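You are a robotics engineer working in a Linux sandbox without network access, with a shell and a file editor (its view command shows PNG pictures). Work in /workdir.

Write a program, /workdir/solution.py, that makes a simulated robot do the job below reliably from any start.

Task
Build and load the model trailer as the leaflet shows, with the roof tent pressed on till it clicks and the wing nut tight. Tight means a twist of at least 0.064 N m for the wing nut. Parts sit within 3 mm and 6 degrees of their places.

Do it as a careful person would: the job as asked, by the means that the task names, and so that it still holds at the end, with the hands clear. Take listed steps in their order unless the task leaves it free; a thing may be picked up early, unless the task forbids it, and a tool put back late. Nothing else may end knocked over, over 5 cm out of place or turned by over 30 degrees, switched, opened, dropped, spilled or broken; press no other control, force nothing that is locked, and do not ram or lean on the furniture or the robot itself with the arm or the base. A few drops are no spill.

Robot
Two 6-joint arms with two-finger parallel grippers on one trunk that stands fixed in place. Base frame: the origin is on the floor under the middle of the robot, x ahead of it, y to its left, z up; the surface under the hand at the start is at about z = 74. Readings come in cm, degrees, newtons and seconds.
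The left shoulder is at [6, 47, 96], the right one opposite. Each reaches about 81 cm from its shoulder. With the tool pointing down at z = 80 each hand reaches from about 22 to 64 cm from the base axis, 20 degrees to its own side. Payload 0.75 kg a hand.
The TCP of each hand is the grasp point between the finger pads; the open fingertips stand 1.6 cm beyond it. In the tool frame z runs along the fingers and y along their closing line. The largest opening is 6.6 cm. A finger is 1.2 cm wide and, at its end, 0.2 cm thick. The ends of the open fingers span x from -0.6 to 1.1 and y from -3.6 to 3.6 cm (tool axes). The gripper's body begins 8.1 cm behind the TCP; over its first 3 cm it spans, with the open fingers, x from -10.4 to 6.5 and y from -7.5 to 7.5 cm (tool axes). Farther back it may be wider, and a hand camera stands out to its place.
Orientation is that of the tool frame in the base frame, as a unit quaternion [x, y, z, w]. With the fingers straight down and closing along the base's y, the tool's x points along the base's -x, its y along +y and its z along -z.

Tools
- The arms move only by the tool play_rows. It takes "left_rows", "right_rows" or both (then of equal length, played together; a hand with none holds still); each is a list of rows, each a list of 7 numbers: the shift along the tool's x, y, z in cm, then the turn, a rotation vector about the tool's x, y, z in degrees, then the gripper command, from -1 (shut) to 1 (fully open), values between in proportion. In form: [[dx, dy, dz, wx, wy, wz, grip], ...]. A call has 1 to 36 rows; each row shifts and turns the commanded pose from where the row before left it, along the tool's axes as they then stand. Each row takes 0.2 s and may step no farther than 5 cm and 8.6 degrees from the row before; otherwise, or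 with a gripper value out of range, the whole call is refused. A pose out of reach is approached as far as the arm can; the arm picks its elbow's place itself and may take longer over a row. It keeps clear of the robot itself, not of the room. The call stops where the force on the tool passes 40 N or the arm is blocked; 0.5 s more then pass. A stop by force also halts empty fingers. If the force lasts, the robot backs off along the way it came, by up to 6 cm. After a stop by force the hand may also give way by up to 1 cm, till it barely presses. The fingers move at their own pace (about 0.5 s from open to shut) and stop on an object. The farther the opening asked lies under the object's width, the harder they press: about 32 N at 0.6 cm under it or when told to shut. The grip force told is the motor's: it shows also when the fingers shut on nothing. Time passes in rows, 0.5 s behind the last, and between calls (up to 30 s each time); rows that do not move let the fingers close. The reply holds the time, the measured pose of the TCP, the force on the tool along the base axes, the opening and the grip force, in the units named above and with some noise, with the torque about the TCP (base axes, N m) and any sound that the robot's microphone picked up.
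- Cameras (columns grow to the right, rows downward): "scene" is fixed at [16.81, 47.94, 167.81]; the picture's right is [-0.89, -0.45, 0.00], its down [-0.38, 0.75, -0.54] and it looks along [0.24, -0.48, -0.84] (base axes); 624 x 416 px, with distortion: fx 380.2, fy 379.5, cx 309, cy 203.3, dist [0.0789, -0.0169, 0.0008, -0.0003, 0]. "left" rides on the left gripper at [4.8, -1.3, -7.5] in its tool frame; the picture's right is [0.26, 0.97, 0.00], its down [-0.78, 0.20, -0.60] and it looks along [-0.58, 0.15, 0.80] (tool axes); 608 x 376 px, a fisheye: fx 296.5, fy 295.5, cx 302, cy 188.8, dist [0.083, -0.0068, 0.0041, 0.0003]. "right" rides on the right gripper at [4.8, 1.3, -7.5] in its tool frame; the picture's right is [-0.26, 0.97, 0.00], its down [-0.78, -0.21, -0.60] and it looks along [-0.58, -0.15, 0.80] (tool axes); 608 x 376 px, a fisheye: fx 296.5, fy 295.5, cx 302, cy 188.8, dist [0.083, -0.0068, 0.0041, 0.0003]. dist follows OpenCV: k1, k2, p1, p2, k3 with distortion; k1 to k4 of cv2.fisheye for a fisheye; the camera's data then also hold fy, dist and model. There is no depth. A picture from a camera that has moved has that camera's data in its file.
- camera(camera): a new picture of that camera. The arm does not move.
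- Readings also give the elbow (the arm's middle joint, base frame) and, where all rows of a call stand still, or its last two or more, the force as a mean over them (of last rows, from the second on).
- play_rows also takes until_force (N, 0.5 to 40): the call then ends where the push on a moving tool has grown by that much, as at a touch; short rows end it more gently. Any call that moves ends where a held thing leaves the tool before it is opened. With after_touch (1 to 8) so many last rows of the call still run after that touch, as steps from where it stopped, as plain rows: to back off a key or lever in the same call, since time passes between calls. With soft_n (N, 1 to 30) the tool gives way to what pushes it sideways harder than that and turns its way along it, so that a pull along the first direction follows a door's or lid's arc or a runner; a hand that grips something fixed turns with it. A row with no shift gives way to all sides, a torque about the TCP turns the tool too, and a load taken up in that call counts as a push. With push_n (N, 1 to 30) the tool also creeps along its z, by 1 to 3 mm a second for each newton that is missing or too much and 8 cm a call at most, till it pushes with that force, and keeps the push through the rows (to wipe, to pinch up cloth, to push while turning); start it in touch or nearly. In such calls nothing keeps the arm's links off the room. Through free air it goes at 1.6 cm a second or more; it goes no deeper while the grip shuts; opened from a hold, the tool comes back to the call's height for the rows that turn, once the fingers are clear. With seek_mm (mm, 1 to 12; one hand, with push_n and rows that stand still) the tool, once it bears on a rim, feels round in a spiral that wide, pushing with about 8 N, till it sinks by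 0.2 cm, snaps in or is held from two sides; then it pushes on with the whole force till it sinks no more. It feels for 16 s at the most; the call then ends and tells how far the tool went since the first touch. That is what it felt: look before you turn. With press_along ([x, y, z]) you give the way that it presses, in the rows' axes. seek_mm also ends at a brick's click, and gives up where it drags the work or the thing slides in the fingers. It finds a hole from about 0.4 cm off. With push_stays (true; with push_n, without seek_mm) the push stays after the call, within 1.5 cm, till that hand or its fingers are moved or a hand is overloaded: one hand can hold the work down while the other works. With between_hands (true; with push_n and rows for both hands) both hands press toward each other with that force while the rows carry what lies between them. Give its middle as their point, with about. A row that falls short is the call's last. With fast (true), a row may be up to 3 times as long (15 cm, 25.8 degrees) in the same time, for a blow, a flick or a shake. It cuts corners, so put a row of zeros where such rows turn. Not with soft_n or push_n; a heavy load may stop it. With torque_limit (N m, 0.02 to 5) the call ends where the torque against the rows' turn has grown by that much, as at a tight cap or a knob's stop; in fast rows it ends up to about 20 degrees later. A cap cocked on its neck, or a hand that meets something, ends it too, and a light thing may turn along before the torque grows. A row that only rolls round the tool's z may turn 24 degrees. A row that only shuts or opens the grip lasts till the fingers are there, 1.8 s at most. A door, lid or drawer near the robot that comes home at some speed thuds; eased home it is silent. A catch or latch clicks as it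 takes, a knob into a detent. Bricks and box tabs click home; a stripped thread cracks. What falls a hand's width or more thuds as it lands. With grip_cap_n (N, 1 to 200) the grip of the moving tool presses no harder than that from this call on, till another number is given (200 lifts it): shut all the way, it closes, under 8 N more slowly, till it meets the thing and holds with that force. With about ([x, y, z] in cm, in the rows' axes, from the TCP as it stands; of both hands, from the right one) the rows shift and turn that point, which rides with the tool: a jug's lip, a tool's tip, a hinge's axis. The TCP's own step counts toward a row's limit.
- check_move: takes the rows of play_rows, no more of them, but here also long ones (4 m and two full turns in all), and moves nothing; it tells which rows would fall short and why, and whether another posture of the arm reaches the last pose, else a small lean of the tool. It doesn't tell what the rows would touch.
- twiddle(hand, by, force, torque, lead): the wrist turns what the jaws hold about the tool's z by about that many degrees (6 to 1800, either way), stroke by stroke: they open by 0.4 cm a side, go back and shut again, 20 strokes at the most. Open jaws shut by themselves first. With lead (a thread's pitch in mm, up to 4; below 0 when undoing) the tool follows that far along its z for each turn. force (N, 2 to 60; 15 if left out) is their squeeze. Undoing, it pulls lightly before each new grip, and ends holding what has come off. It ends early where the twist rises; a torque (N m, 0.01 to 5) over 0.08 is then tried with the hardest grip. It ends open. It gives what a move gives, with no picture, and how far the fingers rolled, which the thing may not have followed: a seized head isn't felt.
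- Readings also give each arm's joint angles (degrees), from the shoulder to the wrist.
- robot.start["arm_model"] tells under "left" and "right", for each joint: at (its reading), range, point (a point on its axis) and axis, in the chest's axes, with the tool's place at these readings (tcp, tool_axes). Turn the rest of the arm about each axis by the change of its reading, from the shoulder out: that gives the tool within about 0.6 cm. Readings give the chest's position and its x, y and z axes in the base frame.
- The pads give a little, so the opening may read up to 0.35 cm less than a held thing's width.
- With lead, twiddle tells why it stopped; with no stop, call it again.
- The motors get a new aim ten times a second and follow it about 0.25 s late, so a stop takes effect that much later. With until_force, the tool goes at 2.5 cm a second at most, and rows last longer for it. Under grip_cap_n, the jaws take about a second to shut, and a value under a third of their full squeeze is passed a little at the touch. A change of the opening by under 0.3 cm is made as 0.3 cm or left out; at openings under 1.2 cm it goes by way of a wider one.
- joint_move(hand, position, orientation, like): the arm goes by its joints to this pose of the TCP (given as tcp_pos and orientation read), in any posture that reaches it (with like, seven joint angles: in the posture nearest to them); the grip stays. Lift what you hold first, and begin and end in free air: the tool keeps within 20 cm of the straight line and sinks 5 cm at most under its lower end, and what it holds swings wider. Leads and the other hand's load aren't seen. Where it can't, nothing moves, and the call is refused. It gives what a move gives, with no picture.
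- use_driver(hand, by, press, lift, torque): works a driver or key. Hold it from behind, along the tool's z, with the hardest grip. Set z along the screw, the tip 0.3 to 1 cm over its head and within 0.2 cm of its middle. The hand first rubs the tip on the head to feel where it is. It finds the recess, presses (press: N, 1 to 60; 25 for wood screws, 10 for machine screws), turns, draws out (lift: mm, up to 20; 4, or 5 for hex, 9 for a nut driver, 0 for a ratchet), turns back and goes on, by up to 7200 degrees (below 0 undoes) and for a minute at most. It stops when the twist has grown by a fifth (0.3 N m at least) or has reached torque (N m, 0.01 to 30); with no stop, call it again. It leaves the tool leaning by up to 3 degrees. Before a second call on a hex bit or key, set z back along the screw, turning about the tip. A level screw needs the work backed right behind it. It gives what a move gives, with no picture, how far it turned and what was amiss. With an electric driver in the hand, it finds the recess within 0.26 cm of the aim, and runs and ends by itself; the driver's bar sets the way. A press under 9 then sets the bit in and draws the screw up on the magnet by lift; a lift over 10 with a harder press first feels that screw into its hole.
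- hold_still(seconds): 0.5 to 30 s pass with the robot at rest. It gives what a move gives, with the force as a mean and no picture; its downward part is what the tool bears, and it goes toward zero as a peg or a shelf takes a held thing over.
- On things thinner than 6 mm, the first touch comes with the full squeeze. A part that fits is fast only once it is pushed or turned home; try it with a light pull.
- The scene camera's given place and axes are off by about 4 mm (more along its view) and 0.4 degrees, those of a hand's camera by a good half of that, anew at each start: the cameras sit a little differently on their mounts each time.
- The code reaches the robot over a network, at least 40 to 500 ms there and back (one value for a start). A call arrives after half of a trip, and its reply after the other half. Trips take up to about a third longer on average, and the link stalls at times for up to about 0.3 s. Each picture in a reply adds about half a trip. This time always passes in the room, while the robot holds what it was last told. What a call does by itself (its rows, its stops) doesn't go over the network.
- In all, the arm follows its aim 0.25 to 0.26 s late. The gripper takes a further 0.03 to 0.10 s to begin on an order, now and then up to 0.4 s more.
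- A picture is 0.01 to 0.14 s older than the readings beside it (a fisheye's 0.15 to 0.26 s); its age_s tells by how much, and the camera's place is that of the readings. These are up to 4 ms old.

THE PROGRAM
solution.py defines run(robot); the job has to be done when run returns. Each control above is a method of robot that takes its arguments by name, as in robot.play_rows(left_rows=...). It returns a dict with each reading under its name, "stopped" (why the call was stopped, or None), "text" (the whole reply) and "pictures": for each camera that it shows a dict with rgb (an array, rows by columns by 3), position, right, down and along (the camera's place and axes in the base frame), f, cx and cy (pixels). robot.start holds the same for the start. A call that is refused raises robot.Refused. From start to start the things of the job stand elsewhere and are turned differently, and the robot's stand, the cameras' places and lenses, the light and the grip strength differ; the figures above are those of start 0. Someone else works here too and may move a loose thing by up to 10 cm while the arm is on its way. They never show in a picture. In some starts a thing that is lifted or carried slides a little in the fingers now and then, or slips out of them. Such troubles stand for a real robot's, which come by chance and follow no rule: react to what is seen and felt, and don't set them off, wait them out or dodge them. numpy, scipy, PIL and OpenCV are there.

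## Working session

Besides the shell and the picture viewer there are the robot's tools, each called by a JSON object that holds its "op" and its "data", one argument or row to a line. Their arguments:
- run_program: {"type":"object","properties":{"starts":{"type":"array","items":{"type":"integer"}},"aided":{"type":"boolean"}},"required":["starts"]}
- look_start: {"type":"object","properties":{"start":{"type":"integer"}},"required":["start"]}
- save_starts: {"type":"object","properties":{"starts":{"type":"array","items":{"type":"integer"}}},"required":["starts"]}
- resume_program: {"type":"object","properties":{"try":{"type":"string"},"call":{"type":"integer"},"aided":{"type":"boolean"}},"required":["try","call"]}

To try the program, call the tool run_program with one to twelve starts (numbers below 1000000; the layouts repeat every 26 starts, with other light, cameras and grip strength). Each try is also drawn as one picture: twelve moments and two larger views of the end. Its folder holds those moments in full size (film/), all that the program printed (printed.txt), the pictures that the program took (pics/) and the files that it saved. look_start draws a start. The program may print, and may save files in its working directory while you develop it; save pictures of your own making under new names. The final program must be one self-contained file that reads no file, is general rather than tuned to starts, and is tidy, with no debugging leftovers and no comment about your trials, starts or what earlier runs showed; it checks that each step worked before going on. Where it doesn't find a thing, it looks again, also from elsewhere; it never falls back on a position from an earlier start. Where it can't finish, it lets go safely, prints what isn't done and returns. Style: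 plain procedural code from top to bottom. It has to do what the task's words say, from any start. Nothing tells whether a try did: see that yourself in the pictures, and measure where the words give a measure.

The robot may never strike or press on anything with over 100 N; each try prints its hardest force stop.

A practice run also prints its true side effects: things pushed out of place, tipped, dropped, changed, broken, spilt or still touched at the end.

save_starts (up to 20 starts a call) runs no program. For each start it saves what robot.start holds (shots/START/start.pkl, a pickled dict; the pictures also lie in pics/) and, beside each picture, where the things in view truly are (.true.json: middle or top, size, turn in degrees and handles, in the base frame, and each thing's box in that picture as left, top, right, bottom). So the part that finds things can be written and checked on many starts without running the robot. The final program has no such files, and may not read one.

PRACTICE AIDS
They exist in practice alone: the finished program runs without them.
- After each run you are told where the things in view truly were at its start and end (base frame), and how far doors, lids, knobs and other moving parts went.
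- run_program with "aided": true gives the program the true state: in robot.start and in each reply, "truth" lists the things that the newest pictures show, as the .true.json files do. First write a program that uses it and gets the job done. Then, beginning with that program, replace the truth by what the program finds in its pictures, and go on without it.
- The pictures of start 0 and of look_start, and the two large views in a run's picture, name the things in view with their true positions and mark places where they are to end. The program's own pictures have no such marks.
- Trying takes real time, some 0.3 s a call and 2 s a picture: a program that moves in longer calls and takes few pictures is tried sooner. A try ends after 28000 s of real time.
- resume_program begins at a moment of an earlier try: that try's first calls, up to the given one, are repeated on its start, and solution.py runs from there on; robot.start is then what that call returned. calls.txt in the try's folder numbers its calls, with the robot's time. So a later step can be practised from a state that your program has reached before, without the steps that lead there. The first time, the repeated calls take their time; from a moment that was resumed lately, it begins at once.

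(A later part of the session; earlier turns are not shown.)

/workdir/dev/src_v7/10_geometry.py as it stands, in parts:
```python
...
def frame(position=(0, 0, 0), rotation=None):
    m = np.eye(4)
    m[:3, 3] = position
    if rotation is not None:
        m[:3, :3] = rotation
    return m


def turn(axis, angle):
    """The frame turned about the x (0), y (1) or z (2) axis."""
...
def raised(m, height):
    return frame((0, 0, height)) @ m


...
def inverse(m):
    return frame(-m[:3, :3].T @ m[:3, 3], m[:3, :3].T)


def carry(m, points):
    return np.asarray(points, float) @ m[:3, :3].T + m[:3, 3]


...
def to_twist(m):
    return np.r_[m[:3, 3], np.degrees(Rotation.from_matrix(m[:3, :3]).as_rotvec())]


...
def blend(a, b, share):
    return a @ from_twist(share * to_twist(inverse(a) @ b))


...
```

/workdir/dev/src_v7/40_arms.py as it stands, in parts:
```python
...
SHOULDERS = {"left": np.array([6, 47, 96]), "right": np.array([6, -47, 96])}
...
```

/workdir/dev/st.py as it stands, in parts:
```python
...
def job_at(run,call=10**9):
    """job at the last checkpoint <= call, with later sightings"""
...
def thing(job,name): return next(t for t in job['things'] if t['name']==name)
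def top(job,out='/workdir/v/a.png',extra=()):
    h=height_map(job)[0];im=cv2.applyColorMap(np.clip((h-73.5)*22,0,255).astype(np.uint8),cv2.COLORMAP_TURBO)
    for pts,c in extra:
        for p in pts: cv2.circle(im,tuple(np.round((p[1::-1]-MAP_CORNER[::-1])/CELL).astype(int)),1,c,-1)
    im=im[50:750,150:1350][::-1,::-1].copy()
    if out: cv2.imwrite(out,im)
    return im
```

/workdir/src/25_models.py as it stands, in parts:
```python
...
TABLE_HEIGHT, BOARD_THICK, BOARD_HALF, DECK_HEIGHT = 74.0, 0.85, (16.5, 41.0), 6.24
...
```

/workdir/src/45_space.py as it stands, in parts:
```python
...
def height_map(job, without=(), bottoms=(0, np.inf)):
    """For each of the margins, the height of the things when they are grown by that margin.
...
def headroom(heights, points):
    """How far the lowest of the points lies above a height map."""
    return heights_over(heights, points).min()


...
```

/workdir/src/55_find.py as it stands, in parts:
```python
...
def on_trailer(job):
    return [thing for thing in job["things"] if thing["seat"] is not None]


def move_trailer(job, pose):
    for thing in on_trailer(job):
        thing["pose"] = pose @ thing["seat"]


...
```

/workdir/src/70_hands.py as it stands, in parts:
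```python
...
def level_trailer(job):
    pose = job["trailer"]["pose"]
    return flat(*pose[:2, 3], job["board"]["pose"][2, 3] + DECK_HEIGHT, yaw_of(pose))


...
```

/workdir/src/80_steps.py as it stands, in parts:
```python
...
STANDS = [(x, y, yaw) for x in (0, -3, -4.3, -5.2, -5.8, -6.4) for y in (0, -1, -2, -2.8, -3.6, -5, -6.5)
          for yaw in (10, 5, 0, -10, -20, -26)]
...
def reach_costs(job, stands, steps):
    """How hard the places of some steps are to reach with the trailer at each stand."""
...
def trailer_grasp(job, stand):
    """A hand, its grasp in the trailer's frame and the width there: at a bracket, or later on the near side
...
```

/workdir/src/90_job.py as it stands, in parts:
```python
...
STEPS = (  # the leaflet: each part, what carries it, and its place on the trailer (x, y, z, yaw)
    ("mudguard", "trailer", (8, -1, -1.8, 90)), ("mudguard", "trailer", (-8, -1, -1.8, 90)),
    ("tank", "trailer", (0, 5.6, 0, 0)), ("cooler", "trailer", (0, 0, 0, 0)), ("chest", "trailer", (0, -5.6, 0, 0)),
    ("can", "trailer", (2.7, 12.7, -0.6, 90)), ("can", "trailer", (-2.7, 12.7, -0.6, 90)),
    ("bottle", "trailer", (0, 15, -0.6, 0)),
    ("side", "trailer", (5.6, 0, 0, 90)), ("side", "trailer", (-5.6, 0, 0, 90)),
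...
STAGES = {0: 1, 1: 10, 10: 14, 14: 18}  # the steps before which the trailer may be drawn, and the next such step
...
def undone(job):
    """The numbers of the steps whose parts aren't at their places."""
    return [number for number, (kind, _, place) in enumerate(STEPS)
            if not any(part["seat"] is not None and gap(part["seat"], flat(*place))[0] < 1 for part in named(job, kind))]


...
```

```bash
cd /workdir; cat src/70_hands.py; cat src/40_arms.py
```

```text
# ---------------------------------------------------------------------------------------------
# Handling: looking closely, taking a part, and putting it down.
# ---------------------------------------------------------------------------------------------
SEEN, FULL_REACH = 0.5, 60.2
BODY_HEIGHTS = {"tank": 3.45, "cooler": 3.45, "chest": 2.9, "can": 3.9, "tent": 2.38}


def named(job, kind):
    return [thing for thing in job["things"] if thing["kind"] == kind]


def held_pose(job, hand):
    return tool_pose(job, hand) @ job["arms"][hand]["hold"]


def look(job, hand):
    """A new view from a hand; what it holds is taken to be where it was in the fingers."""
    arm = job["arms"][hand]
    if arm["load"]:
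        arm["load"]["pose"] = held_pose(job, hand)
    return take_view(job, hand)


def in_holder(job, part):
    if part["name"] not in HOLDERS or part["pose"] is None:
        return False
    return np.dot(gap(job["board"]["pose"] @ flat(*HOLDERS[part["name"]]), part["pose"]), (1, 0.1)) < 1.2


def sight_stock(job, view, part):
    """A part's pose in its holder, as the board and all that the holders hold show it; None if they aren't seen."""
    board, stock = job["board"], [thing for thing in job["things"] if in_holder(job, thing)]
    whole = joined([(board["shape"], np.eye(4)), *((thing["shape"], flat(*HOLDERS[thing["name"]])) for thing in stock)])
    fit = fit_pose(view, whole, board["pose"], wrist_doubt(view, board["pose"], 0.15, 0.35), blockers(job, board, *stock))
    trace("   stock", fit["match"], fit["count"], to_twist(inverse(part["pose"]) @ fit["pose"] @ flat(*HOLDERS[part["name"]])))
    return fit["pose"] @ flat(*HOLDERS[part["name"]]) if fit["match"] > SEEN and fit["count"] > 60 else None


def sight(job, view, part, shift, angle):
    """Refits a resting part near where it is believed to be. Gives how well the picture shows it there, or 0."""
    stocked = sight_stock(job, view, part) if in_holder(job, part) else None
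    doubt = doubt_about(part, part["pose"], shift, angle) + wrist_doubt(view, part["pose"], 0.06, 0.15)
    if stocked is not None:
        part["pose"], doubt = stocked, doubt_about(part, stocked, 0.03, 0.3)
    fit = fit_pose(view, part["shape"], part["pose"], doubt, blockers(job, part))
    for spin in range(0, 180, 30) if part["kind"] == "nut" and fit["match"] < 0.65 else ():
        guess = part["pose"] @ turn(2, spin)
        spun = fit_pose(view, part["shape"], guess, doubt + doubt_about(part, guess, 0, 8), blockers(job, part))
        fit = spun if spun["match"] > max(0.6, fit["match"] + 0.05) else fit
    trace("   sight", part["name"], fit["match"], fit["count"], to_twist(inverse(part["pose"]) @ fit["pose"]))
    shown(view, part["shape"], fit, "sight " + part["name"])
    if fit["match"] < (SEEN if stocked is None and part["kind"] != "nut" else FOUND) or fit["count"] < 15:
        return 0
    part["pose"] = fit["pose"]
    return fit["match"]


def sight_ends(job, view, part):
    """A box that isn't upright looks much the same with top and bottom swapped: takes the way that suits the picture."""
    poses = (part["pose"], part["pose"] @ frame((0, 0, BODY_HEIGHTS[part["kind"]])) @ UPSIDE_DOWN)
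    fits = [fit_pose(view, part["shape"], pose, doubt_about(part, pose, 0.15, 2), blockers(job, part)) for pose in poses]
    kept, swapped = (3 * fit["count"] - fit["edges"] for fit in fits)
    trace("   ends", kept, swapped, fits[1]["match"])
    if fits[1]["match"] > 0.65 and swapped > 1.05 * kept:
        trace("   SWAPPED", part["name"])
        part["pose"] = fits[1]["pose"]


def sight_load(job, view):
    """Refits a held part, which may have slid in the fingers. False if the picture doesn't show it."""
    arm = job["arms"][view["by"]]
    part, pose, pads = arm["load"], view["tool"] @ arm["hold"], view["tool"] @ frame(FINGERTIP)
    best = None
    for slide in (0.15, 0.5, 1.1):
        doubt = spinless(part, seen_from(pose, pads, spread(slide, 0.06, slide, 1.2 + 3 * slide, 16 * slide, 1.2)))
        if slide < 1 or best["match"] < 0.62:
            fit = fit_pose(view, part["shape"], pose, doubt, blockers(job, part))
            best = fit if best is None or fit["match"] > best["match"] + 0.06 else best
    trace("   load", part["name"], best["match"], best["count"], to_twist(inverse(pads) @ best["pose"] @ inverse(pose) @ pads))
    shown(view, part["shape"], best, "load " + part["name"])
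    if best["match"] < FOUND or best["count"] < 10:
        return False
    part["pose"], part["doubt"], arm["hold"] = best["pose"], best["doubt"], inverse(view["tool"]) @ best["pose"]
    return True


def level_trailer(job):
    pose = job["trailer"]["pose"]
    return flat(*pose[:2, 3], job["board"]["pose"][2, 3] + DECK_HEIGHT, yaw_of(pose))


def sight_trailer(job, view, carrier, shift):
    """Refits the trailer with all that is on it, then by the carrier alone: the things that take the next part."""
    load, pose, whole = on_trailer(job), level_trailer(job), loaded_trailer(job)
    doubt = wrist_doubt(view, pose, 0.15, 0.35) + spread(shift, shift, 0.05, 0.1, 0.1, 4 * shift)
    fit = fit_pose(view, whole, pose, doubt, blockers(job, *load))
    trace("   trailer", fit["match"], fit["count"], to_twist(inverse(job["trailer"]["pose"]) @ fit["pose"]))
    shown(view, whole, fit, "trailer")
    if fit["match"] < FOUND or fit["count"] < 40:
        return False
    move_trailer(job, fit["pose"])
    if len(load) > 1:
        members = named(job, carrier)
        part = joined([(thing["shape"], thing["seat"]) for thing in members])
        doubt = 4 * fit["doubt"] + spread(0.05, 0.05, 0.03, 0.1, 0.1, 0.2)
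        fine = refine_pose(view, part, fit["pose"], fit["pose"], doubt, blockers(job, *members))
        trace("    carrier", fine["match"], fine["count"], to_twist(inverse(fit["pose"]) @ fine["pose"]))
        if fine["match"] > SEEN:
            move_trailer(job, fine["pose"])
    return True


def nearer_hand(point):
    return min(HANDS, key=lambda hand: np.linalg.norm(point - SHOULDERS[hand]))


def views_round(job, hand, point, distance):
    """Views down onto a point from several sides."""
    arm = job["arms"][hand]
    outward = np.degrees(np.arctan2(*(point - SHOULDERS[hand])[1::-1]))
    arm["opening"] = 0 if arm["load"] else WIDE_OPEN
    for yaw in outward + np.array([-110, -20, 110]):
        pose = look_pose(job, hand, point, distance, yaw, 25, yaw + 180)
        if pose is not None and travel(job, hand, pose):
            yield look(job, hand)


def search_trailer(job, hand):
    """Looks for the trailer round where it was last. False if it isn't found."""
    for view in views_round(job, hand, job["trailer"]["pose"][:3, 3], 30):
        fit = find_large(view, loaded_trailer(job), level_trailer(job), 10, blockers(job, *on_trailer(job)))
        if fit:
            trace("REFOUND TRAILER", to_twist(inverse(job["trailer"]["pose"]) @ fit["pose"]))
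            move_trailer(job, fit["pose"])
            return True
    return False


def search(job, part):
    """Looks for a part round where it was last, then all over the table. False if it isn't found."""
    board, views, found = job["board"]["pose"], [], [(FOUND, None)]
    last, part["pose"] = [] if part["pose"] is None else [carry(part["pose"], part["skin"].mean(0))], None
    for point in last + list(carry(board, [(-10, 32, 0), (12, 32, 0), (-8, 8, 0), (-8, -14, 0), (-6, -38, 0), (12, -20, 0)])):
        point[2] = board[2, 3]
        views = views[-3:] + list(views_round(job, nearer_hand(point), point, 28))
        found += [locate(job, part, views, likely_spots(job, part, views))] if views else []
        if last and point is last[0] and found[-1][0] < SURELY_FOUND:
            found.append(comb(job, part, views, point))
        score, pose = max(found, key=lambda entry: entry[0])
        for guess in [] if pose is None else lengthwise(part, pose):
            near = best_views(job, part, carry(guess, part["skin"].mean(0)), views, 3)
            found.append(agree(job, part, guess, doubt_about(part, guess, 0.35, 4), near))
        score, pose = max(found, key=lambda entry: entry[0])
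        trace("SEARCH", part["name"], point, score, pose is not None and to_twist(pose))
        if score > (SEEN if part["kind"] == "nut" else 0.58):
            break
    part["pose"] = pose
    return pose is not None


def backed_clear(job, space, pose, distance):
    """The pose, backed off at least so far, and farther till the wide open hand is well clear."""
    fingers = finger_points(job, WIDE_OPEN, WIDE_OPEN / 2)
    while distance < 16 and clearance(job, space, backed(pose, distance), fingers) < 3:
        distance += 1
    return backed(pose, distance)


def reachable(hand, pose):
    return within_reach(hand, pose) if strain(hand, pose) == np.inf else pose


def roomy_opening(job, space, pose, width, least):
    """An opening for a thing of this width that leaves the most room both inside and outside the fingers."""
    for play, level in ((2.0, 3), (1.4, 3), (1.2, 2), (0.9, 2), (0.7, 1)):
        opening = min(WIDE_OPEN, width + play)
        if play > least and clearance(job, space, pose, finger_points(job, opening)) >= level:
            return opening
    return min(WIDE_OPEN, width + least)


def withdraw(job, hand, distance=7):
    """Draws the open fingers back from a thing, then opens them wide."""
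    pose = tool_pose(job, hand)
    glide(job, hand, backed(pose, 2.5), 0.8)
    glide(job, hand, reachable(hand, backed_clear(job, height_map(job), pose, distance)))
    set_opening(job, hand, WIDE_OPEN)


def close_on(job, hand, pose, width):
    """Goes in to a pose and shuts the fingers. False unless they then hold something of this width."""
    arm = job["arms"][hand]
    glide(job, hand, backed(pose, 0.6), 0.7)
    if gap(tool_pose(job, hand), backed(pose, 0.6))[0] < 0.7 and settle(job, hand, pose, 0.13):
        trace("   in", to_twist(inverse(pose) @ tool_pose(job, hand)))
        opening = arm["opening"]
        if gap(tool_pose(job, hand), pose)[0] < 0.45 and set_opening(job, hand, 0) and -0.4 < arm["width"] - width < 0.25:
            trace("   shut", arm["width"], width, job["reply"][hand + "_grip_force"])
            return True
        trace("   GRASP FAILED", arm["width"], width, to_twist(inverse(pose) @ tool_pose(job, hand)))
        set_opening(job, hand, opening)
    trace("   NO GRASP", to_twist(inverse(pose) @ tool_pose(job, hand)))
    withdraw(job, hand)
    return False


def grip(job, part, move):
    """From a hand's length away, looks at a part and grips it. False if that didn't work, None if it isn't there."""
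    hand, grasp, planned = move["hand"], move["grasp"], part["pose"]
    arm, space, view = job["arms"][hand], height_map(job, [part["name"]]), look(job, hand)
    if not sight(job, view, part, 0.35, 4):
        return None
    if part["kind"] in BODY_HEIGHTS and tilt_of(part["pose"]) > 45 and not job["arms"][other_hand(hand)]["load"]:
        sight_ends(job, view, part)
    if np.dot(gap(planned, part["pose"]), (1, 0.1)) > 1.6:
        trace("   ELSEWHERE", part["name"])
        return False
    pose = part["pose"] @ grasp
    set_opening(job, hand, roomy_opening(job, space, pose, move["width"], PLAY_TO_TAKE - 0.1))
    inside = carry(inverse(grasp), part["skin"])
    inside = inside[(np.abs(inside[:, 0] - FINGERTIP[0]) < 1.5) & (np.abs(inside[:, 1]) < move["width"] / 2 + 0.3)]
    glide(job, hand, backed(pose, FINGERTIP[2] - inside[:, 2].min() + 0.9), 1.5)
    part["failed"].append((hand, grasp))
    if not sight(job, look(job, hand), part, 0.08, 1):
        trace("   UNSEEN CLOSE", part["name"])
        withdraw(job, hand)
        return False if sight(job, look(job, hand), part, 0.35, 4) else None
    if not close_on(job, hand, part["pose"] @ grasp, move["width"]):
        return False
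    slid = to_twist(inverse(tool_pose(job, hand)) @ part["pose"] @ grasp) * (1, 0, 1, 0, 1, 0)
    arm.update(load=part, hold=from_twist(slid) @ inverse(grasp), held=arm["width"], source=part["pose"])
    part["failed"] = []
    return True


def take(job, part, move):
    """Goes to a resting part and grips it. False if that didn't work; the part's pose is then what is known."""
    hand = move["hand"]
    job["arms"][hand]["opening"] = WIDE_OPEN
    travel(job, hand, reachable(hand, backed_clear(job, height_map(job), part["pose"] @ move["grasp"], 7)))
    taken = grip(job, part, move)
    if taken is None:
        search(job, part)
    return taken


def holding(job, hand):
    """Whether the hand still has its part. If not, the hand is opened."""
    arm = job["arms"][hand]
    if arm["load"] and ("left the tool" in (job["reply"]["stopped"] or "") or arm["width"] < arm["held"] - 0.3):
        trace("   LOST", arm["load"]["name"], arm["width"], arm["held"], tool_pose(job, hand)[:3, 3])
        arm["load"]["pose"], arm["load"] = held_pose(job, hand), None
        set_opening(job, hand, min(WIDE_OPEN, arm["held"] + PLAY_TO_TAKE))
    return arm["load"] is not None


def carrying_pose(job, hand, pose, height=0.0):
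    """The tool's pose that brings the held part to a pose, or so high over it."""
    return within_reach(hand, raised(pose, height) @ inverse(job["arms"][hand]["hold"]), FULL_REACH)


def carry_to(job, hand, pose, height):
    """Draws the held part from under any overhang, lifts it and takes it over a pose. False if it is lost on the way."""
    shift = way_out(job, job["arms"][hand]["load"])
    if shift is not None:
        trace("  OUT", shift)
        glide(job, hand, raised(tool_pose(job, hand), 0.5), 0.5, free=False)
        glide(job, hand, frame(1.2 * shift) @ tool_pose(job, hand), 0.7, free=False)
    glide(job, hand, reachable(hand, raised(tool_pose(job, hand), 1.8)), 0.6, free=False)
    for _ in range(3):
        if not holding(job, hand) or travel(job, hand, carrying_pose(job, hand, pose, height)):
            break
    return holding(job, hand)


def let_go(job, hand, play):
    arm = job["arms"][hand]
    part, pose = arm["load"], tool_pose(job, hand)
    opening = roomy_opening(job, height_map(job, [part["name"]]), pose, arm["width"], play)
    part["pose"], arm["load"] = held_pose(job, hand), None
    set_opening(job, hand, min(opening, arm["width"] + 1.4))
    withdraw(job, hand)


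def set_down(job, hand, pose):
    """Puts the held part down on the board or table. False if it is lost on the way."""
    part = job["arms"][hand]["load"]
    if not carry_to(job, hand, pose, 2.0):
        return False
    sight_load(job, look(job, hand))
    glide(job, hand, carrying_pose(job, hand, pose, 0.7), 0.7)
    glide(job, hand, carrying_pose(job, hand, pose, -0.15), 0.3, free=False)
    if not holding(job, hand):
        return False
    trace("   down", to_twist(inverse(pose) @ held_pose(job, hand)))
    let_go(job, hand, PLAY_TO_TAKE)
    part["pose"] = pose
    return True


def spare_place(job, hand):
    """Where the held part can be put away: in its holder, or on the handiest free spot."""
    arm, part = job["arms"][hand], job["arms"][hand]["load"]
    poses = relay_poses(job, {**part, "pose": frame(part["pose"][:3, 3])}, height_map(job, [part["name"]]))
    if part["name"] in HOLDERS or not poses:
        return job["board"]["pose"] @ flat(*HOLDERS.get(part["name"], (0, 0, 0)))
    return min(poses, key=lambda pose: strain(hand, pose @ inverse(arm["hold"])))


def hand_over(job, move):
    """Passes the held part to the other hand in free air. False unless that hand then has it."""
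    giver, onward = move["hand"], move["then"]
    taker, part = onward["hand"], job["arms"][giver]["load"]
    if not carry_to(job, giver, move["goal"], 0):
        return False
    sight_load(job, look(job, giver))
    job["arms"][taker].update(parked=False, opening=WIDE_OPEN)
    start, goal = (arm_joints(taker, pose) for pose in (tool_pose(job, taker), backed(part["pose"] @ onward["grasp"], HANDOVER_RUN)))
    follow(job, taker, swing_path(taker, start, goal))
    for _ in range(3):
        glide(job, taker, backed(part["pose"] @ onward["grasp"], 7))
        if not holding(job, giver) or grip(job, part, onward):
            break
    leaving = giver if job["arms"][taker]["load"] else taker
    if leaving == giver:
        let_go(job, giver, PLAY_TO_TAKE)
        job["arms"][taker]["source"] = spare_place(job, taker)
    glide(job, leaving, backed(part["pose"] @ (move if leaving == giver else onward)["grasp"], HANDOVER_RUN))
    park(job, leaving)
    trace("  HANDED", leaving == giver)
    return holding(job, taker)


def dragging_pose(job, part, shift):
    """The hand and the pose in which its shut fingertips can best press on a part's top all along a shift, or None."""
    space, tops, fingers = height_map(job, [part["name"]]), height_map(job)[0], finger_points(job, 0)[::2]
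    cells = np.argwhere(cv2.erode((tops > space[0] + 0.3).astype(np.uint8), np.ones((7, 7), np.uint8)))
    spots = np.c_[MAP_CORNER + CELL * cells, tops[tuple(cells.T)] - CELL][::1 + len(cells) // 40]
    turns = np.array([pointing(yaw, lean, toward) for yaw in range(0, 360, 30)
                      for lean, toward in [(0, 0), *product((20, 40, 52), range(0, 360, 45))]])
    points = carry(part["pose"], part["skin"])
    ahead, aside, _ = carry(turn(2, -np.degrees(np.arctan2(shift[1], shift[0]))), spots - points.mean(0)).T
    unsteady = 0.5 * np.abs(aside) + 0.3 * max(0, np.ptp(points[:, 2]) - 2) * ahead
    poses = np.array([frame(spot) @ turns @ frame(-FINGERTIP) for spot in spots]).reshape(-1, 4, 4)
    costs = np.array([strain(hand, np.stack([poses, frame(shift) @ poses])).sum(0) for hand in HANDS])
    costs += 4 * (1 + poses[:, 2, 2]) + np.repeat(unsteady, len(turns))
    for k, index in zip(*np.unravel_index(np.argsort(costs, axis=None)[:np.isfinite(costs).sum()], costs.shape)):
        way = (poses[index], backed(poses[index], 4), frame(shift / 2) @ poses[index], frame(shift) @ poses[index])
        if all(clearance(job, space, raised(pose, 0.3), fingers) > 1 for pose in way):
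            return HANDS[k], poses[index]
    return None, None


def drag_free(job, part):
    """Drags a part that no hand can grip into the open, pressing on its top. False if there is no way to."""
    for shift in better_spots(job, part)[:24:3]:
        hand, pose = dragging_pose(job, part, shift)
        trace("DRAG", part["name"], shift, hand)
        if hand:
            break
    else:
        return False
    touch, arm = inverse(part["pose"]) @ pose, job["arms"][hand]
    arm["opening"] = WIDE_OPEN
    travel(job, hand, reachable(hand, backed_clear(job, height_map(job), pose, 7)))
    if sight(job, look(job, hand), part, 0.35, 4) and gap(part["pose"] @ touch, pose)[0] < 1:
        set_opening(job, hand, 0)
        glide(job, hand, backed(part["pose"] @ touch, 0.8), 1.0)
        glide(job, hand, part["pose"] @ touch, 0.3, free=False)
        aims = [frame(shift * share) @ arm["aim"] for share in np.r_[0, 0, 0, 0, np.linspace(0, 1.15, 20)]]
        play(job, hand, aims, push_n=4, press_along=[float(value) for value in -tool_pose(job, hand)[2, :3]])
        arm["aim"], part["pose"] = arm_pose(hand, arm["read"]), frame(shift) @ part["pose"]
        withdraw(job, hand)
    return bool(sight(job, look(job, hand), part, 0.7, 10)) or search(job, part)
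# ---------------------------------------------------------------------------------------------
# The arms. Joint angles are true ones unless they are called "read": true = read + offsets.
# ---------------------------------------------------------------------------------------------
HANDS = ("left", "right")
SHOULDERS = {"left": np.array([6, 47, 96]), "right": np.array([6, -47, 96])}
UPPER_ARM, FOREARM, HAND_LENGTH, ELBOW_BEND = 30.585, 30.0, 19.97, 11.23
JOINT_LIMITS = np.array([(-110, -60, ELBOW_BEND + 14, -110, 12, -168), (110, 67, 160, 110, 120, 168)])
FRICTION_LAG = np.array([0.09, 0.7, 0.27, 0.1, 0.17, 0.1])
LEAST_STEP = np.array([0.04, 0.12, 0.1, 0.1, 0.1, 0.15])
MOST_BIAS = np.array([0.6, 1.5, 1.8, 1.5, 1.2, 1.2])
WIDE_OPEN = 6.6


def other_hand(hand):
    return HANDS[hand == "left"]


def elbow_pose(hand, q):
    return frame(SHOULDERS[hand]) @ turn(2, q[0]) @ turn(1, q[1] + ELBOW_BEND) @ frame((0, 0, UPPER_ARM))


def arm_pose(hand, q):
    """The tool's frame at these joint angles."""
    wrist = elbow_pose(hand, q) @ turn(1, q[2] - ELBOW_BEND) @ frame((0, 0, FOREARM))
    return wrist @ turn(2, q[3]) @ turn(1, q[4]) @ turn(2, q[5]) @ frame((0, 0, HAND_LENGTH))


def arm_joints(hand, poses):
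    """Joint angles for one tool frame or many. Out of reach, the elbow comes out straight."""
    wrist = poses[..., :3, 3] - HAND_LENGTH * poses[..., :3, 2] - SHOULDERS[hand]
    waist = np.arctan2(wrist[..., 1], wrist[..., 0])
    bend = np.arccos(np.clip(((wrist**2).sum(-1) - UPPER_ARM**2 - FOREARM**2) / (2 * UPPER_ARM * FOREARM), -1, 1))
    upper = np.arctan2(np.hypot(wrist[..., 0], wrist[..., 1]), wrist[..., 2])
    upper -= np.arctan2(FOREARM * np.sin(bend), UPPER_ARM + FOREARM * np.cos(bend))
    c, s, down, out = np.cos(waist), np.sin(waist), np.cos(upper + bend), np.sin(upper + bend)
    forearm = np.stack([c * down, s * down, -out, -s, c, 0 * c, c * out, s * out, down], -1)
    m = forearm.reshape(*np.shape(c), 3, 3) @ poses[..., :3, :3]
    joints = [waist, upper, bend, np.arctan2(m[..., 1, 2], m[..., 0, 2]),
              np.arccos(np.clip(m[..., 2, 2], -1, 1)), np.arctan2(m[..., 2, 1], -m[..., 2, 0])]
    return np.degrees(np.stack(joints, -1)) + (0, -ELBOW_BEND, ELBOW_BEND, 0, 0, 0)


def strain(hand, poses):
    """How hard tool frames are for an arm: 0 well inside its ranges, infinite beyond them."""
    joints = arm_joints(hand, poses)
    room = np.minimum(joints - JOINT_LIMITS[0], JOINT_LIMITS[1] - joints) / (10, 10, 30, 40, 20, 20)
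    return np.where(room.min(-1) > 0.1, (np.clip(1 - room, 0, 1) ** 2).sum(-1), np.inf)


def read_joints(reply, hand):
    """The joint readings, sharpened by the finer reading of the TCP."""
    mirror = -1 if hand == "left" else 1
    joints = np.delete(reply[hand + "_joint angles"], 2) * (mirror, 1, 1, mirror, 1, mirror)
    here = arm_pose(hand, joints)[:3, 3]
    rates = np.array([arm_pose(hand, joints + step)[:3, 3] - here for step in 0.01 * np.eye(6)]) / 0.01
    return joints + rates @ np.linalg.solve(rates.T @ rates + 0.02 * np.eye(3), reply[hand + "_tcp_pos"] - here)


def new_arm(reply, hand):
    """sense is the way that each joint last ran; bias is where it rests from its target, friction aside."""
    read = read_joints(reply, hand)
    return {"read": read, "aim": arm_pose(hand, read), "offsets": np.zeros(6), "sense": np.ones(6),
            "bias": np.array([0, 0.4, 0, 0, 0, 0]), "opening": WIDE_OPEN, "width": reply[hand + "_gripper_width"],
            "load": None, "parked": False, "posts": []}


def tool_pose(job, hand):
    arm = job["arms"][hand]
    return arm_pose(hand, arm["read"] + arm["offsets"])


def note_reply(job, reply):
    job["reply"] = reply
    job["snaps"] += "snap" in reply["text"] or "click" in reply["text"]
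    for hand, arm in job["arms"].items():
        arm["read"], arm["width"] = read_joints(reply, hand), reply[hand + "_gripper_width"]
        if reply["stopped"]:
            arm["aim"] = arm_pose(hand, arm["read"])
    return not reply["stopped"]


def play(job, hand, aims, **options):
    """Plays rows through these commanded frames. False if a call was stopped."""
    arm, rows, last = job["arms"][hand], [], job["arms"][hand]["aim"]
    grip = float(np.clip(2 * arm["opening"] / WIDE_OPEN - 1, -1, 1))
    for aim in aims:
        distance, angle = gap(last, aim)
        for left in range(int(max(distance / 4.9, angle / 8.5)) + 1, 0, -1):
            step = to_twist(inverse(last) @ aim) / left
            last = last @ from_twist(step)
            rows.append(([*map(float, step), grip], last))
    for first in range(0, len(rows), 36):
        batch = rows[first:first + 36]
        arm["aim"] = batch[-1][1]
        reply = job["robot"].play_rows(**{hand + "_rows": [row for row, _ in batch]}, **options)
        if not note_reply(job, reply):
            return False
        if "out of reach" in reply["text"]:
            arm["aim"] = arm_pose(hand, arm["read"])
            return False
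    return True


def bearing_on(job, hand, force=6):
    """Whether the hand presses down on something, by more than its joints' friction would show."""
    return job["reply"][hand + "_wrist_force"][2] > force


def follow(job, hand, path, free=True, **options):
    """Moves through a list of joint angles. Each target leads its joint by as much as friction holds
    that joint back. A move through free air measures the joints' bias anew; what is more than a joint
    can have is put down to the robot's aim lying elsewhere than reckoned."""
    arm = job["arms"][hand]
    at, target, moved, targets = arm["read"], arm_joints(hand, arm["aim"]), np.zeros(6, bool), []
    for joints in path:
        step = joints - arm["offsets"] - at
        going = (np.abs(step) > LEAST_STEP) | (moved & (step * arm["sense"] > 0))
        turned = going & (step * arm["sense"] < 0)
        arm["sense"] = np.where(turned, -arm["sense"], arm["sense"])
        lead = arm["sense"] * FRICTION_LAG - arm["bias"]
        if turned.any() and not targets:
            targets.append(np.where(turned, at + lead, target))
        at, moved = np.where(going, at + step, at), moved | going
        target = np.where(going, at + lead, target)
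        targets.append(target)
    done = play(job, hand, [arm_pose(hand, joints) for joints in targets + targets[-1:]], **options)
    if done and free and not bearing_on(job, hand):
        bias = arm["bias"] + moved * 0.65 * np.clip(arm["read"] - at, -1.5, 1.5)
        arm["bias"] = np.clip(bias, -MOST_BIAS, MOST_BIAS)
        arm["aim"] = arm_pose(hand, target + bias - arm["bias"])
    return done


def line_path(hand, start, goal, step=2.0):
    """Joint angles along the straight way between two tool frames."""
    distance, angle = gap(start, goal)
    count = int(max(distance / step, angle / (2 * step))) + 1
    return list(arm_joints(hand, np.array([blend(start, goal, (k + 1) / count) for k in range(count)])))


def swing_path(hand, start, goal):
    """Joint angles that change evenly between two sets of them, gently at both ends."""
    marks = [arm_pose(hand, start + (goal - start) * share) for share in np.linspace(0, 1, 7)]
    distance, angle = 6 * np.max([gap(a, b) for a, b in zip(marks, marks[1:])], axis=0)
    count = int(max(distance / 4.2, angle / 8)) + 1
    shares = np.r_[0.35, 1:count, count - 0.35, count] / count if count > 1 else (0.5, 1)
    return [start + (goal - start) * share for share in shares]


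def glide(job, hand, pose, step=2.0, **options):
    return follow(job, hand, line_path(hand, tool_pose(job, hand), pose, step), **options)


def settle(job, hand, pose, tolerance=0.08, tries=3):
    """Brings the tool to rest at a pose in free air."""
    for _ in range(tries):
        distance, angle = gap(tool_pose(job, hand), pose)
        if distance < tolerance and angle < 7 * tolerance:
            break
        if not glide(job, hand, pose, 1.0):
            return False
        if bearing_on(job, hand):
            break
    return True


def relax(job, hand):
    """Aims where the tool is, so that it doesn't spring away when the fingers open."""
    arm = job["arms"][hand]
    play(job, hand, [arm_pose(hand, arm["read"] - arm["bias"])] * 2)


def set_opening(job, hand, opening, **options):
    job["arms"][hand]["opening"] = opening
    return play(job, hand, [job["arms"][hand]["aim"]] * 2, **options)
```

```bash
cd /workdir/dev; cat > t15.py <<'EOF'
from st import *
import lib,sys
run=sys.argv[1]
for call,number in eval(sys.argv[2]):
    job=job_at(run,call);print(undone(job),to_twist(inverse(job['home'])@job['trailer']['pose']), job['home'][:3,3], job['board']['pose'][:3,3])
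    steps=[STEPS[k] for k in undone(job) if k < STAGES.get(number, number + 1)]; later=[STEPS[k] for k in undone(job)[len(steps):]]
    here, points = level_trailer(job), job["trailer"]["skin"]
    move_trailer(job, here)
    stands = np.array([here] + [frame((x, y, 0)) @ job["home"] @ turn(2, yaw) for x, y, yaw in STANDS])
    each=np.array([reach_costs(job, stands, [s]) for s in steps])
    costs = 0.8 * reach_costs(job, stands, steps) + 0.2 * reach_costs(job, frame((0.7, 0, 0)) @ stands, steps)
    costs += 0.3 * reach_costs(job, stands, later)
    costs[1:] += [0.8 + 0.02 * abs(yaw) + 0.5 * (np.hypot(x, y) > 4.8) + 0.5 * (y < -5) for x, y, yaw in STANDS]
    space = height_map(job, [thing["name"] for thing in on_trailer(job)])
    shadow = points * (1, 1, 0) + (0, 0, 2.5 - DECK_HEIGHT)
    for k in np.argsort(costs)[:40]:
        way = [blend(here, stands[k], share) for share in (1, 0.7, 0.4)]
        print(k and STANDS[k-1], round(costs[k],2), each[:,k], [(round(float(headroom(space[1], carry(raised(pose, 0.5), points))),1), round(float(headroom(space[3], carry(pose, shadow))),1)) for pose in way], bool(trailer_grasp(job,stands[k])), round(np.linalg.norm(carry(stands[k],(0,-5.22,10.45+2.36+19.97))-SHOULDERS['right']),2))
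    top(job,extra=[(carry(frame((-5.2,-6.5,0))@job['home']@turn(2,-26),points[points[:,2]<-5.5]),(255,255,255)),(carry(here,points[points[:,2]<-5.5]),(0,0,0))])
EOF
python3 t15.py 030_start161 "[(1094,17),(888,14)]"
```

```text
[17] [ -5.51  -2.24   0.     0.     0.   -23.41] [60.63 -6.97 81.12] [56.07 -1.46 74.88]
(-6.4, -5, -10) 1.79 [0.26] [(-1.0, 0.1), (-1.0, 0.1), (-1.0, 0.1)] False 58.79
(-6.4, -5, -20) 1.86 [0.13] [(-0.4, 0.1), (0.2, 0.1), (0.2, 0.1)] False 58.2
(-6.4, -5, -26) 1.93 [0.09] [(-1.0, 0.1), (-1.0, 0.1), (-1.0, 0.1)] False 57.91
(-5.8, -5, -20) 1.96 [0.23] [(-1.0, 0.1), (-1.0, 0.1), (0.2, 0.1)] False 58.68
(-5.8, -5, -10) 1.96 [0.41] [(-1.0, 0.1), (-1.0, 0.1), (-1.0, 0.1)] False 59.28
(-5.8, -5, -26) 2.01 [0.16] [(-1.0, 0.1), (0.2, 0.1), (0.2, 0.1)] False 58.39
(-6.4, -3.6, -20) 2.03 [0.29] [(0.1, 0.1), (0.2, 0.1), (0.2, 0.1)] False 58.94
(-6.4, -3.6, -26) 2.08 [0.23] [(-1.0, 0.1), (0.2, 0.1), (0.2, 0.1)] False 58.66
(-6.4, -6.5, 0) 2.09 [0.25] [(-1.0, 0.1), (-1.0, 0.1), (-1.0, 0.1)] False 58.75
(-5.2, -5, -20) 2.11 [0.36] [(-1.0, 0.1), (-1.0, 0.1), (0.2, 0.1)] False 59.17
(-5.2, -5, -26) 2.13 [0.27] [(0.2, 0.1), (0.2, 0.1), (0.2, 0.1)] False 58.87
(-6.4, -6.5, -10) 2.13 [0.11] [(-1.0, 0.1), (-1.0, 0.1), (-1.0, 0.1)] False 58.05
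(-6.4, -2.8, -26) 2.22 [0.36] [(0.1, 0.1), (0.2, 0.1), (0.2, 0.1)] False 59.09
(-5.8, -3.6, -26) 2.22 [0.36] [(-1.0, 0.1), (0.2, 0.1), (0.2, 0.1)] False 59.13
(-5.8, -6.5, -10) 2.23 [0.2] [(-1.0, 0.1), (-1.0, 0.1), (-1.0, 0.1)] False 58.54
(-6.4, -6.5, -20) 2.26 [0.04] [(-0.4, 0.1), (0.2, 0.1), (0.2, 0.1)] False 57.44
(-5.8, -6.5, 0) 2.26 [0.4] [(-1.0, 0.1), (-1.0, 0.1), (-1.0, 0.1)] False 59.25
(-5.8, -6.5, -20) 2.31 [0.09] [(-1.0, 0.1), (-1.0, 0.1), (0.2, 0.1)] False 57.93
(-6.4, -6.5, 5) 2.32 [0.37] [(-1.0, 0.1), (-1.0, 0.1), (-1.0, 0.1)] False 59.14
(-6.4, -6.5, -26) 2.35 [0.02] [(-1.0, 0.1), (-1.0, 0.1), (-1.0, 0.1)] False 57.14
(-5.2, -6.5, -10) 2.37 [0.32] [(-1.0, 0.1), (-1.0, 0.1), (-1.0, 0.1)] False 59.03
(-5.8, -6.5, -26) 2.39 [0.06] [(-1.0, 0.1), (0.2, 0.1), (0.2, 0.1)] False 57.62
(-5.2, -6.5, -20) 2.4 [0.17] [(-1.0, 0.1), (-1.0, 0.1), (0.2, 0.1)] False 58.42
(-5.2, -6.5, -26) 2.46 [0.12] [(0.2, 0.1), (0.2, 0.1), (0.2, 0.1)] False 58.11
(-4.3, -6.5, -20) 2.61 [0.36] [(-1.0, 0.1), (-1.0, 0.1), (-1.0, 0.1)] False 59.15
(-4.3, -6.5, -26) 2.62 [0.27] [(-1.0, 0.1), (-1.0, 0.1), (0.2, 0.1)] False 58.84
(-6.4, -5, 0) 4.1 [0.5] [(-1.0, 0.1), (-1.0, 0.1), (-1.0, 0.1)] False 59.49
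(-6.4, -3.6, -10) 4.3 [0.51] [(-1.0, 0.1), (-1.0, 0.1), (0.2, 0.1)] False 59.52
(-5.2, -5, -10) 4.41 [0.63] [(-1.0, 0.1), (-1.0, 0.1), (-1.0, 0.1)] False 59.76
(-6.4, -2.8, -20) 4.45 [0.44] [(0.1, 0.1), (0.2, 0.1), (0.2, 0.1)] False 59.37
(-5.8, -3.6, -20) 4.46 [0.46] [(0.2, 0.1), (0.2, 0.1), (0.2, 0.1)] False 59.42
(-6.4, -2, -20) 4.62 [0.65] [(0.1, 0.1), (0.2, 0.1), (0.2, 0.1)] False 59.81
(-5.8, -2.8, -20) 4.64 [0.67] [(0.2, 0.1), (0.2, 0.1), (0.2, 0.1)] False 59.84
(-5.8, -2.8, -26) 4.65 [0.53] [(0.2, 0.1), (0.2, 0.1), (0.2, 0.1)] False 59.56
(-4.3, -5, -26) 4.65 [0.53] [(-1.0, 0.1), (-1.0, 0.1), (0.2, 0.1)] False 59.59
(-6.4, -2, -26) 4.65 [0.54] [(0.1, 0.1), (0.2, 0.1), (0.2, 0.1)] False 59.54
(-5.2, -3.6, -26) 4.65 [0.54] [(0.2, 0.1), (0.2, 0.1), (0.2, 0.1)] False 59.6
(-5.2, -3.6, -20) 4.66 [0.7] [(-1.0, 0.1), (-1.0, 0.1), (0.2, 0.1)] False 59.89
(-4.3, -5, -20) 4.67 [0.71] [(-1.0, 0.1), (-1.0, 0.1), (-1.0, 0.1)] False 59.89
(-5.2, -6.5, 0) 4.71 [0.63] [(-1.0, 0.1), (-1.0, 0.1), (-1.0, 0.1)] False 59.74
[14, 15, 16, 17] [-6.83 -2.37  0.11 -0.21  0.3   7.08] [60.63 -6.97 81.12] [56.07 -1.46 74.88]
(-6.4, -5, -20) 2.51 [0.29 0.02 0.34 0.13] [(-0.4, -1.1), (-1.0, 0.1), (-0.4, 0.1)] True 58.2
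(-6.4, -5, -10) 2.52 [0.28 0.03 0.4  0.26] [(-1.0, -1.1), (-1.0, 0.1), (0.2, -1.1)] True 58.79
(-6.4, -5, -26) 2.57 [0.29 0.01 0.32 0.09] [(-1.0, -1.1), (-0.4, -1.1), (-0.8, 0.1)] True 57.91
(-5.8, -5, -20) 2.67 [0.29 0.02 0.38 0.23] [(-1.0, -1.1), (-1.0, 0.1), (0.2, 0.1)] True 58.68
(-5.8, -5, -26) 2.7 [0.31 0.02 0.35 0.16] [(-1.0, -1.1), (-1.0, -1.1), (0.2, 0.1)] True 58.39
(-6.4, -6.5, -10) 2.76 [0.27 0.01 0.33 0.11] [(-1.0, -1.1), (-1.0, 0.1), (-1.0, -1.1)] True 58.05
(-5.8, -5, -10) 2.78 [0.29 0.05 0.47 0.41] [(-1.0, -1.1), (-1.0, 0.1), (0.2, -1.1)] True 59.28
(-6.4, -3.6, -20) 2.79 [0.29 0.03 0.41 0.29] [(0.1, -1.1), (-1.0, 0.1), (-0.4, 0.1)] True 58.94
(-6.4, -6.5, 0) 2.8 [0.27 0.02 0.4  0.25] [(-1.0, -1.1), (-1.0, -1.1), (0.2, -1.1)] True 58.75
(-6.4, -3.6, -26) 2.82 [0.33 0.02 0.37 0.23] [(-1.0, 0.1), (-0.4, 0.1), (-0.7, 0.1)] True 58.66
(-6.4, -6.5, -20) 2.84 [0.27 0.01 0.3  0.04] [(-0.4, -1.1), (-1.0, -1.1), (-1.0, 0.1)] True 57.44
(-5.2, -5, -26) 2.9 [0.33 0.03 0.4  0.27] [(0.2, -1.1), (-1.0, -1.1), (0.2, 0.1)] True 58.87
(-5.2, -5, -20) 2.91 [0.29 0.05 0.44 0.36] [(-1.0, -1.1), (-1.0, 0.1), (0.2, 0.1)] True 59.17
(-5.8, -6.5, -10) 2.91 [0.27 0.02 0.37 0.2 ] [(-1.0, -1.1), (-1.0, 0.1), (-1.0, -1.1)] True 58.54
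(-6.4, -6.5, -26) 2.93 [0.29 0.01 0.27 0.02] [(-1.0, -1.1), (-1.0, -1.1), (-1.0, 0.1)] True 57.14
(-5.8, -6.5, -20) 2.94 [0.28 0.01 0.33 0.09] [(-1.0, -1.1), (-1.0, -1.1), (-1.0, 0.1)] True 57.93
(-5.8, -6.5, -26) 3.02 [0.29 0.01 0.32 0.06] [(-1.1, -1.1), (-1.0, -1.1), (-1.0, 0.1)] True 57.62
(-6.4, -2.8, -26) 3.02 [0.33 0.04 0.43 0.36] [(0.1, 0.1), (-0.4, 0.1), (-0.2, 0.1)] True 59.09
(-5.8, -3.6, -26) 3.03 [0.33 0.04 0.43 0.36] [(-1.0, -1.1), (-1.0, 0.1), (0.2, 0.1)] True 59.13
(-5.8, -6.5, 0) 3.07 [0.27 0.04 0.48 0.4 ] [(-1.0, -1.1), (-1.0, -1.1), (0.2, -1.1)] True 59.25
(-5.2, -6.5, -20) 3.08 [0.29 0.02 0.36 0.17] [(-1.0, -1.1), (-1.0, -1.1), (-1.0, 0.1)] True 58.42
(-6.4, -6.5, 5) 3.11 [0.26 0.04 0.47 0.37] [(-1.0, -1.1), (-1.0, -1.1), (0.2, -1.1)] True 59.14
(-5.2, -6.5, -26) 3.11 [0.3  0.01 0.33 0.12] [(-1.1, -1.1), (-1.0, -1.1), (-1.0, 0.1)] True 58.11
(-5.2, -6.5, -10) 3.14 [0.28 0.04 0.43 0.32] [(-1.0, -1.1), (-1.0, -1.1), (-1.0, -1.1)] True 59.03
(-4.3, -6.5, -26) 3.38 [0.32 0.03 0.4  0.27] [(-1.0, -1.1), (-1.0, -1.1), (-1.0, 0.1)] True 58.84
(-4.3, -6.5, -20) 3.4 [0.29 0.04 0.44 0.36] [(-1.0, -1.1), (-1.0, -1.1), (-1.0, -1.1)] True 59.15
(-6.4, -5, 0) 4.95 [0.27 0.05 0.51 0.5 ] [(-1.0, -1.1), (-1.0, -1.1), (0.2, -1.1)] True 59.49
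(-6.4, -3.6, -10) 5.14 [0.29 0.05 0.48 0.51] [(-1.0, 0.1), (0.2, 0.1), (0.2, -1.1)] True 59.52
(-5.2, -5, -10) 5.28 [0.29 0.05 0.51 0.63] [(-1.0, -1.1), (-1.0, -1.1), (0.2, -1.1)] True 59.76
(-6.4, -2.8, -20) 5.28 [0.31 0.05 0.46 0.44] [(0.1, 0.1), (-0.2, 0.1), (-0.4, 0.1)] True 59.37
(-5.8, -3.6, -20) 5.29 [0.3  0.05 0.46 0.46] [(0.2, -1.1), (-1.0, 0.1), (0.2, 0.1)] True 59.42
(-6.4, -2, -20) 5.5 [0.33 0.05 0.48 0.65] [(0.1, 0.1), (-0.2, 0.1), (-0.4, 0.1)] True 59.81
(-5.8, -2.8, -26) 5.5 [0.33 0.05 0.46 0.53] [(0.2, 0.1), (0.2, 0.1), (0.2, 0.1)] True 59.56
(-6.4, -2, -26) 5.51 [0.34 0.05 0.46 0.54] [(0.1, 0.1), (-0.4, 0.1), (-0.2, 0.1)] True 59.54
(-4.3, -5, -26) 5.51 [0.33 0.05 0.47 0.53] [(-1.0, -1.1), (-1.0, -1.1), (0.2, 0.1)] True 59.59
(-5.2, -3.6, -26) 5.51 [0.33 0.05 0.46 0.54] [(0.2, -1.1), (-1.0, 0.1), (0.2, 0.1)] True 59.6
(-5.8, -2.8, -20) 5.52 [0.33 0.05 0.49 0.67] [(0.2, 0.1), (0.2, 0.1), (0.2, 0.1)] True 59.84
(-5.2, -3.6, -20) 5.55 [0.33 0.06 0.49 0.7 ] [(-1.0, -1.1), (-1.0, 0.1), (0.2, 0.1)] True 59.89
(-4.3, -5, -20) 5.55 [0.32 0.06 0.49 0.71] [(-1.0, -1.1), (-1.0, 0.1), (0.2, -1.1)] True 59.89
(-5.2, -6.5, 0) 5.6 [0.28 0.05 0.54 0.63] [(-1.0, -1.1), (-1.0, -1.1), (0.2, -1.1)] True 59.74
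```

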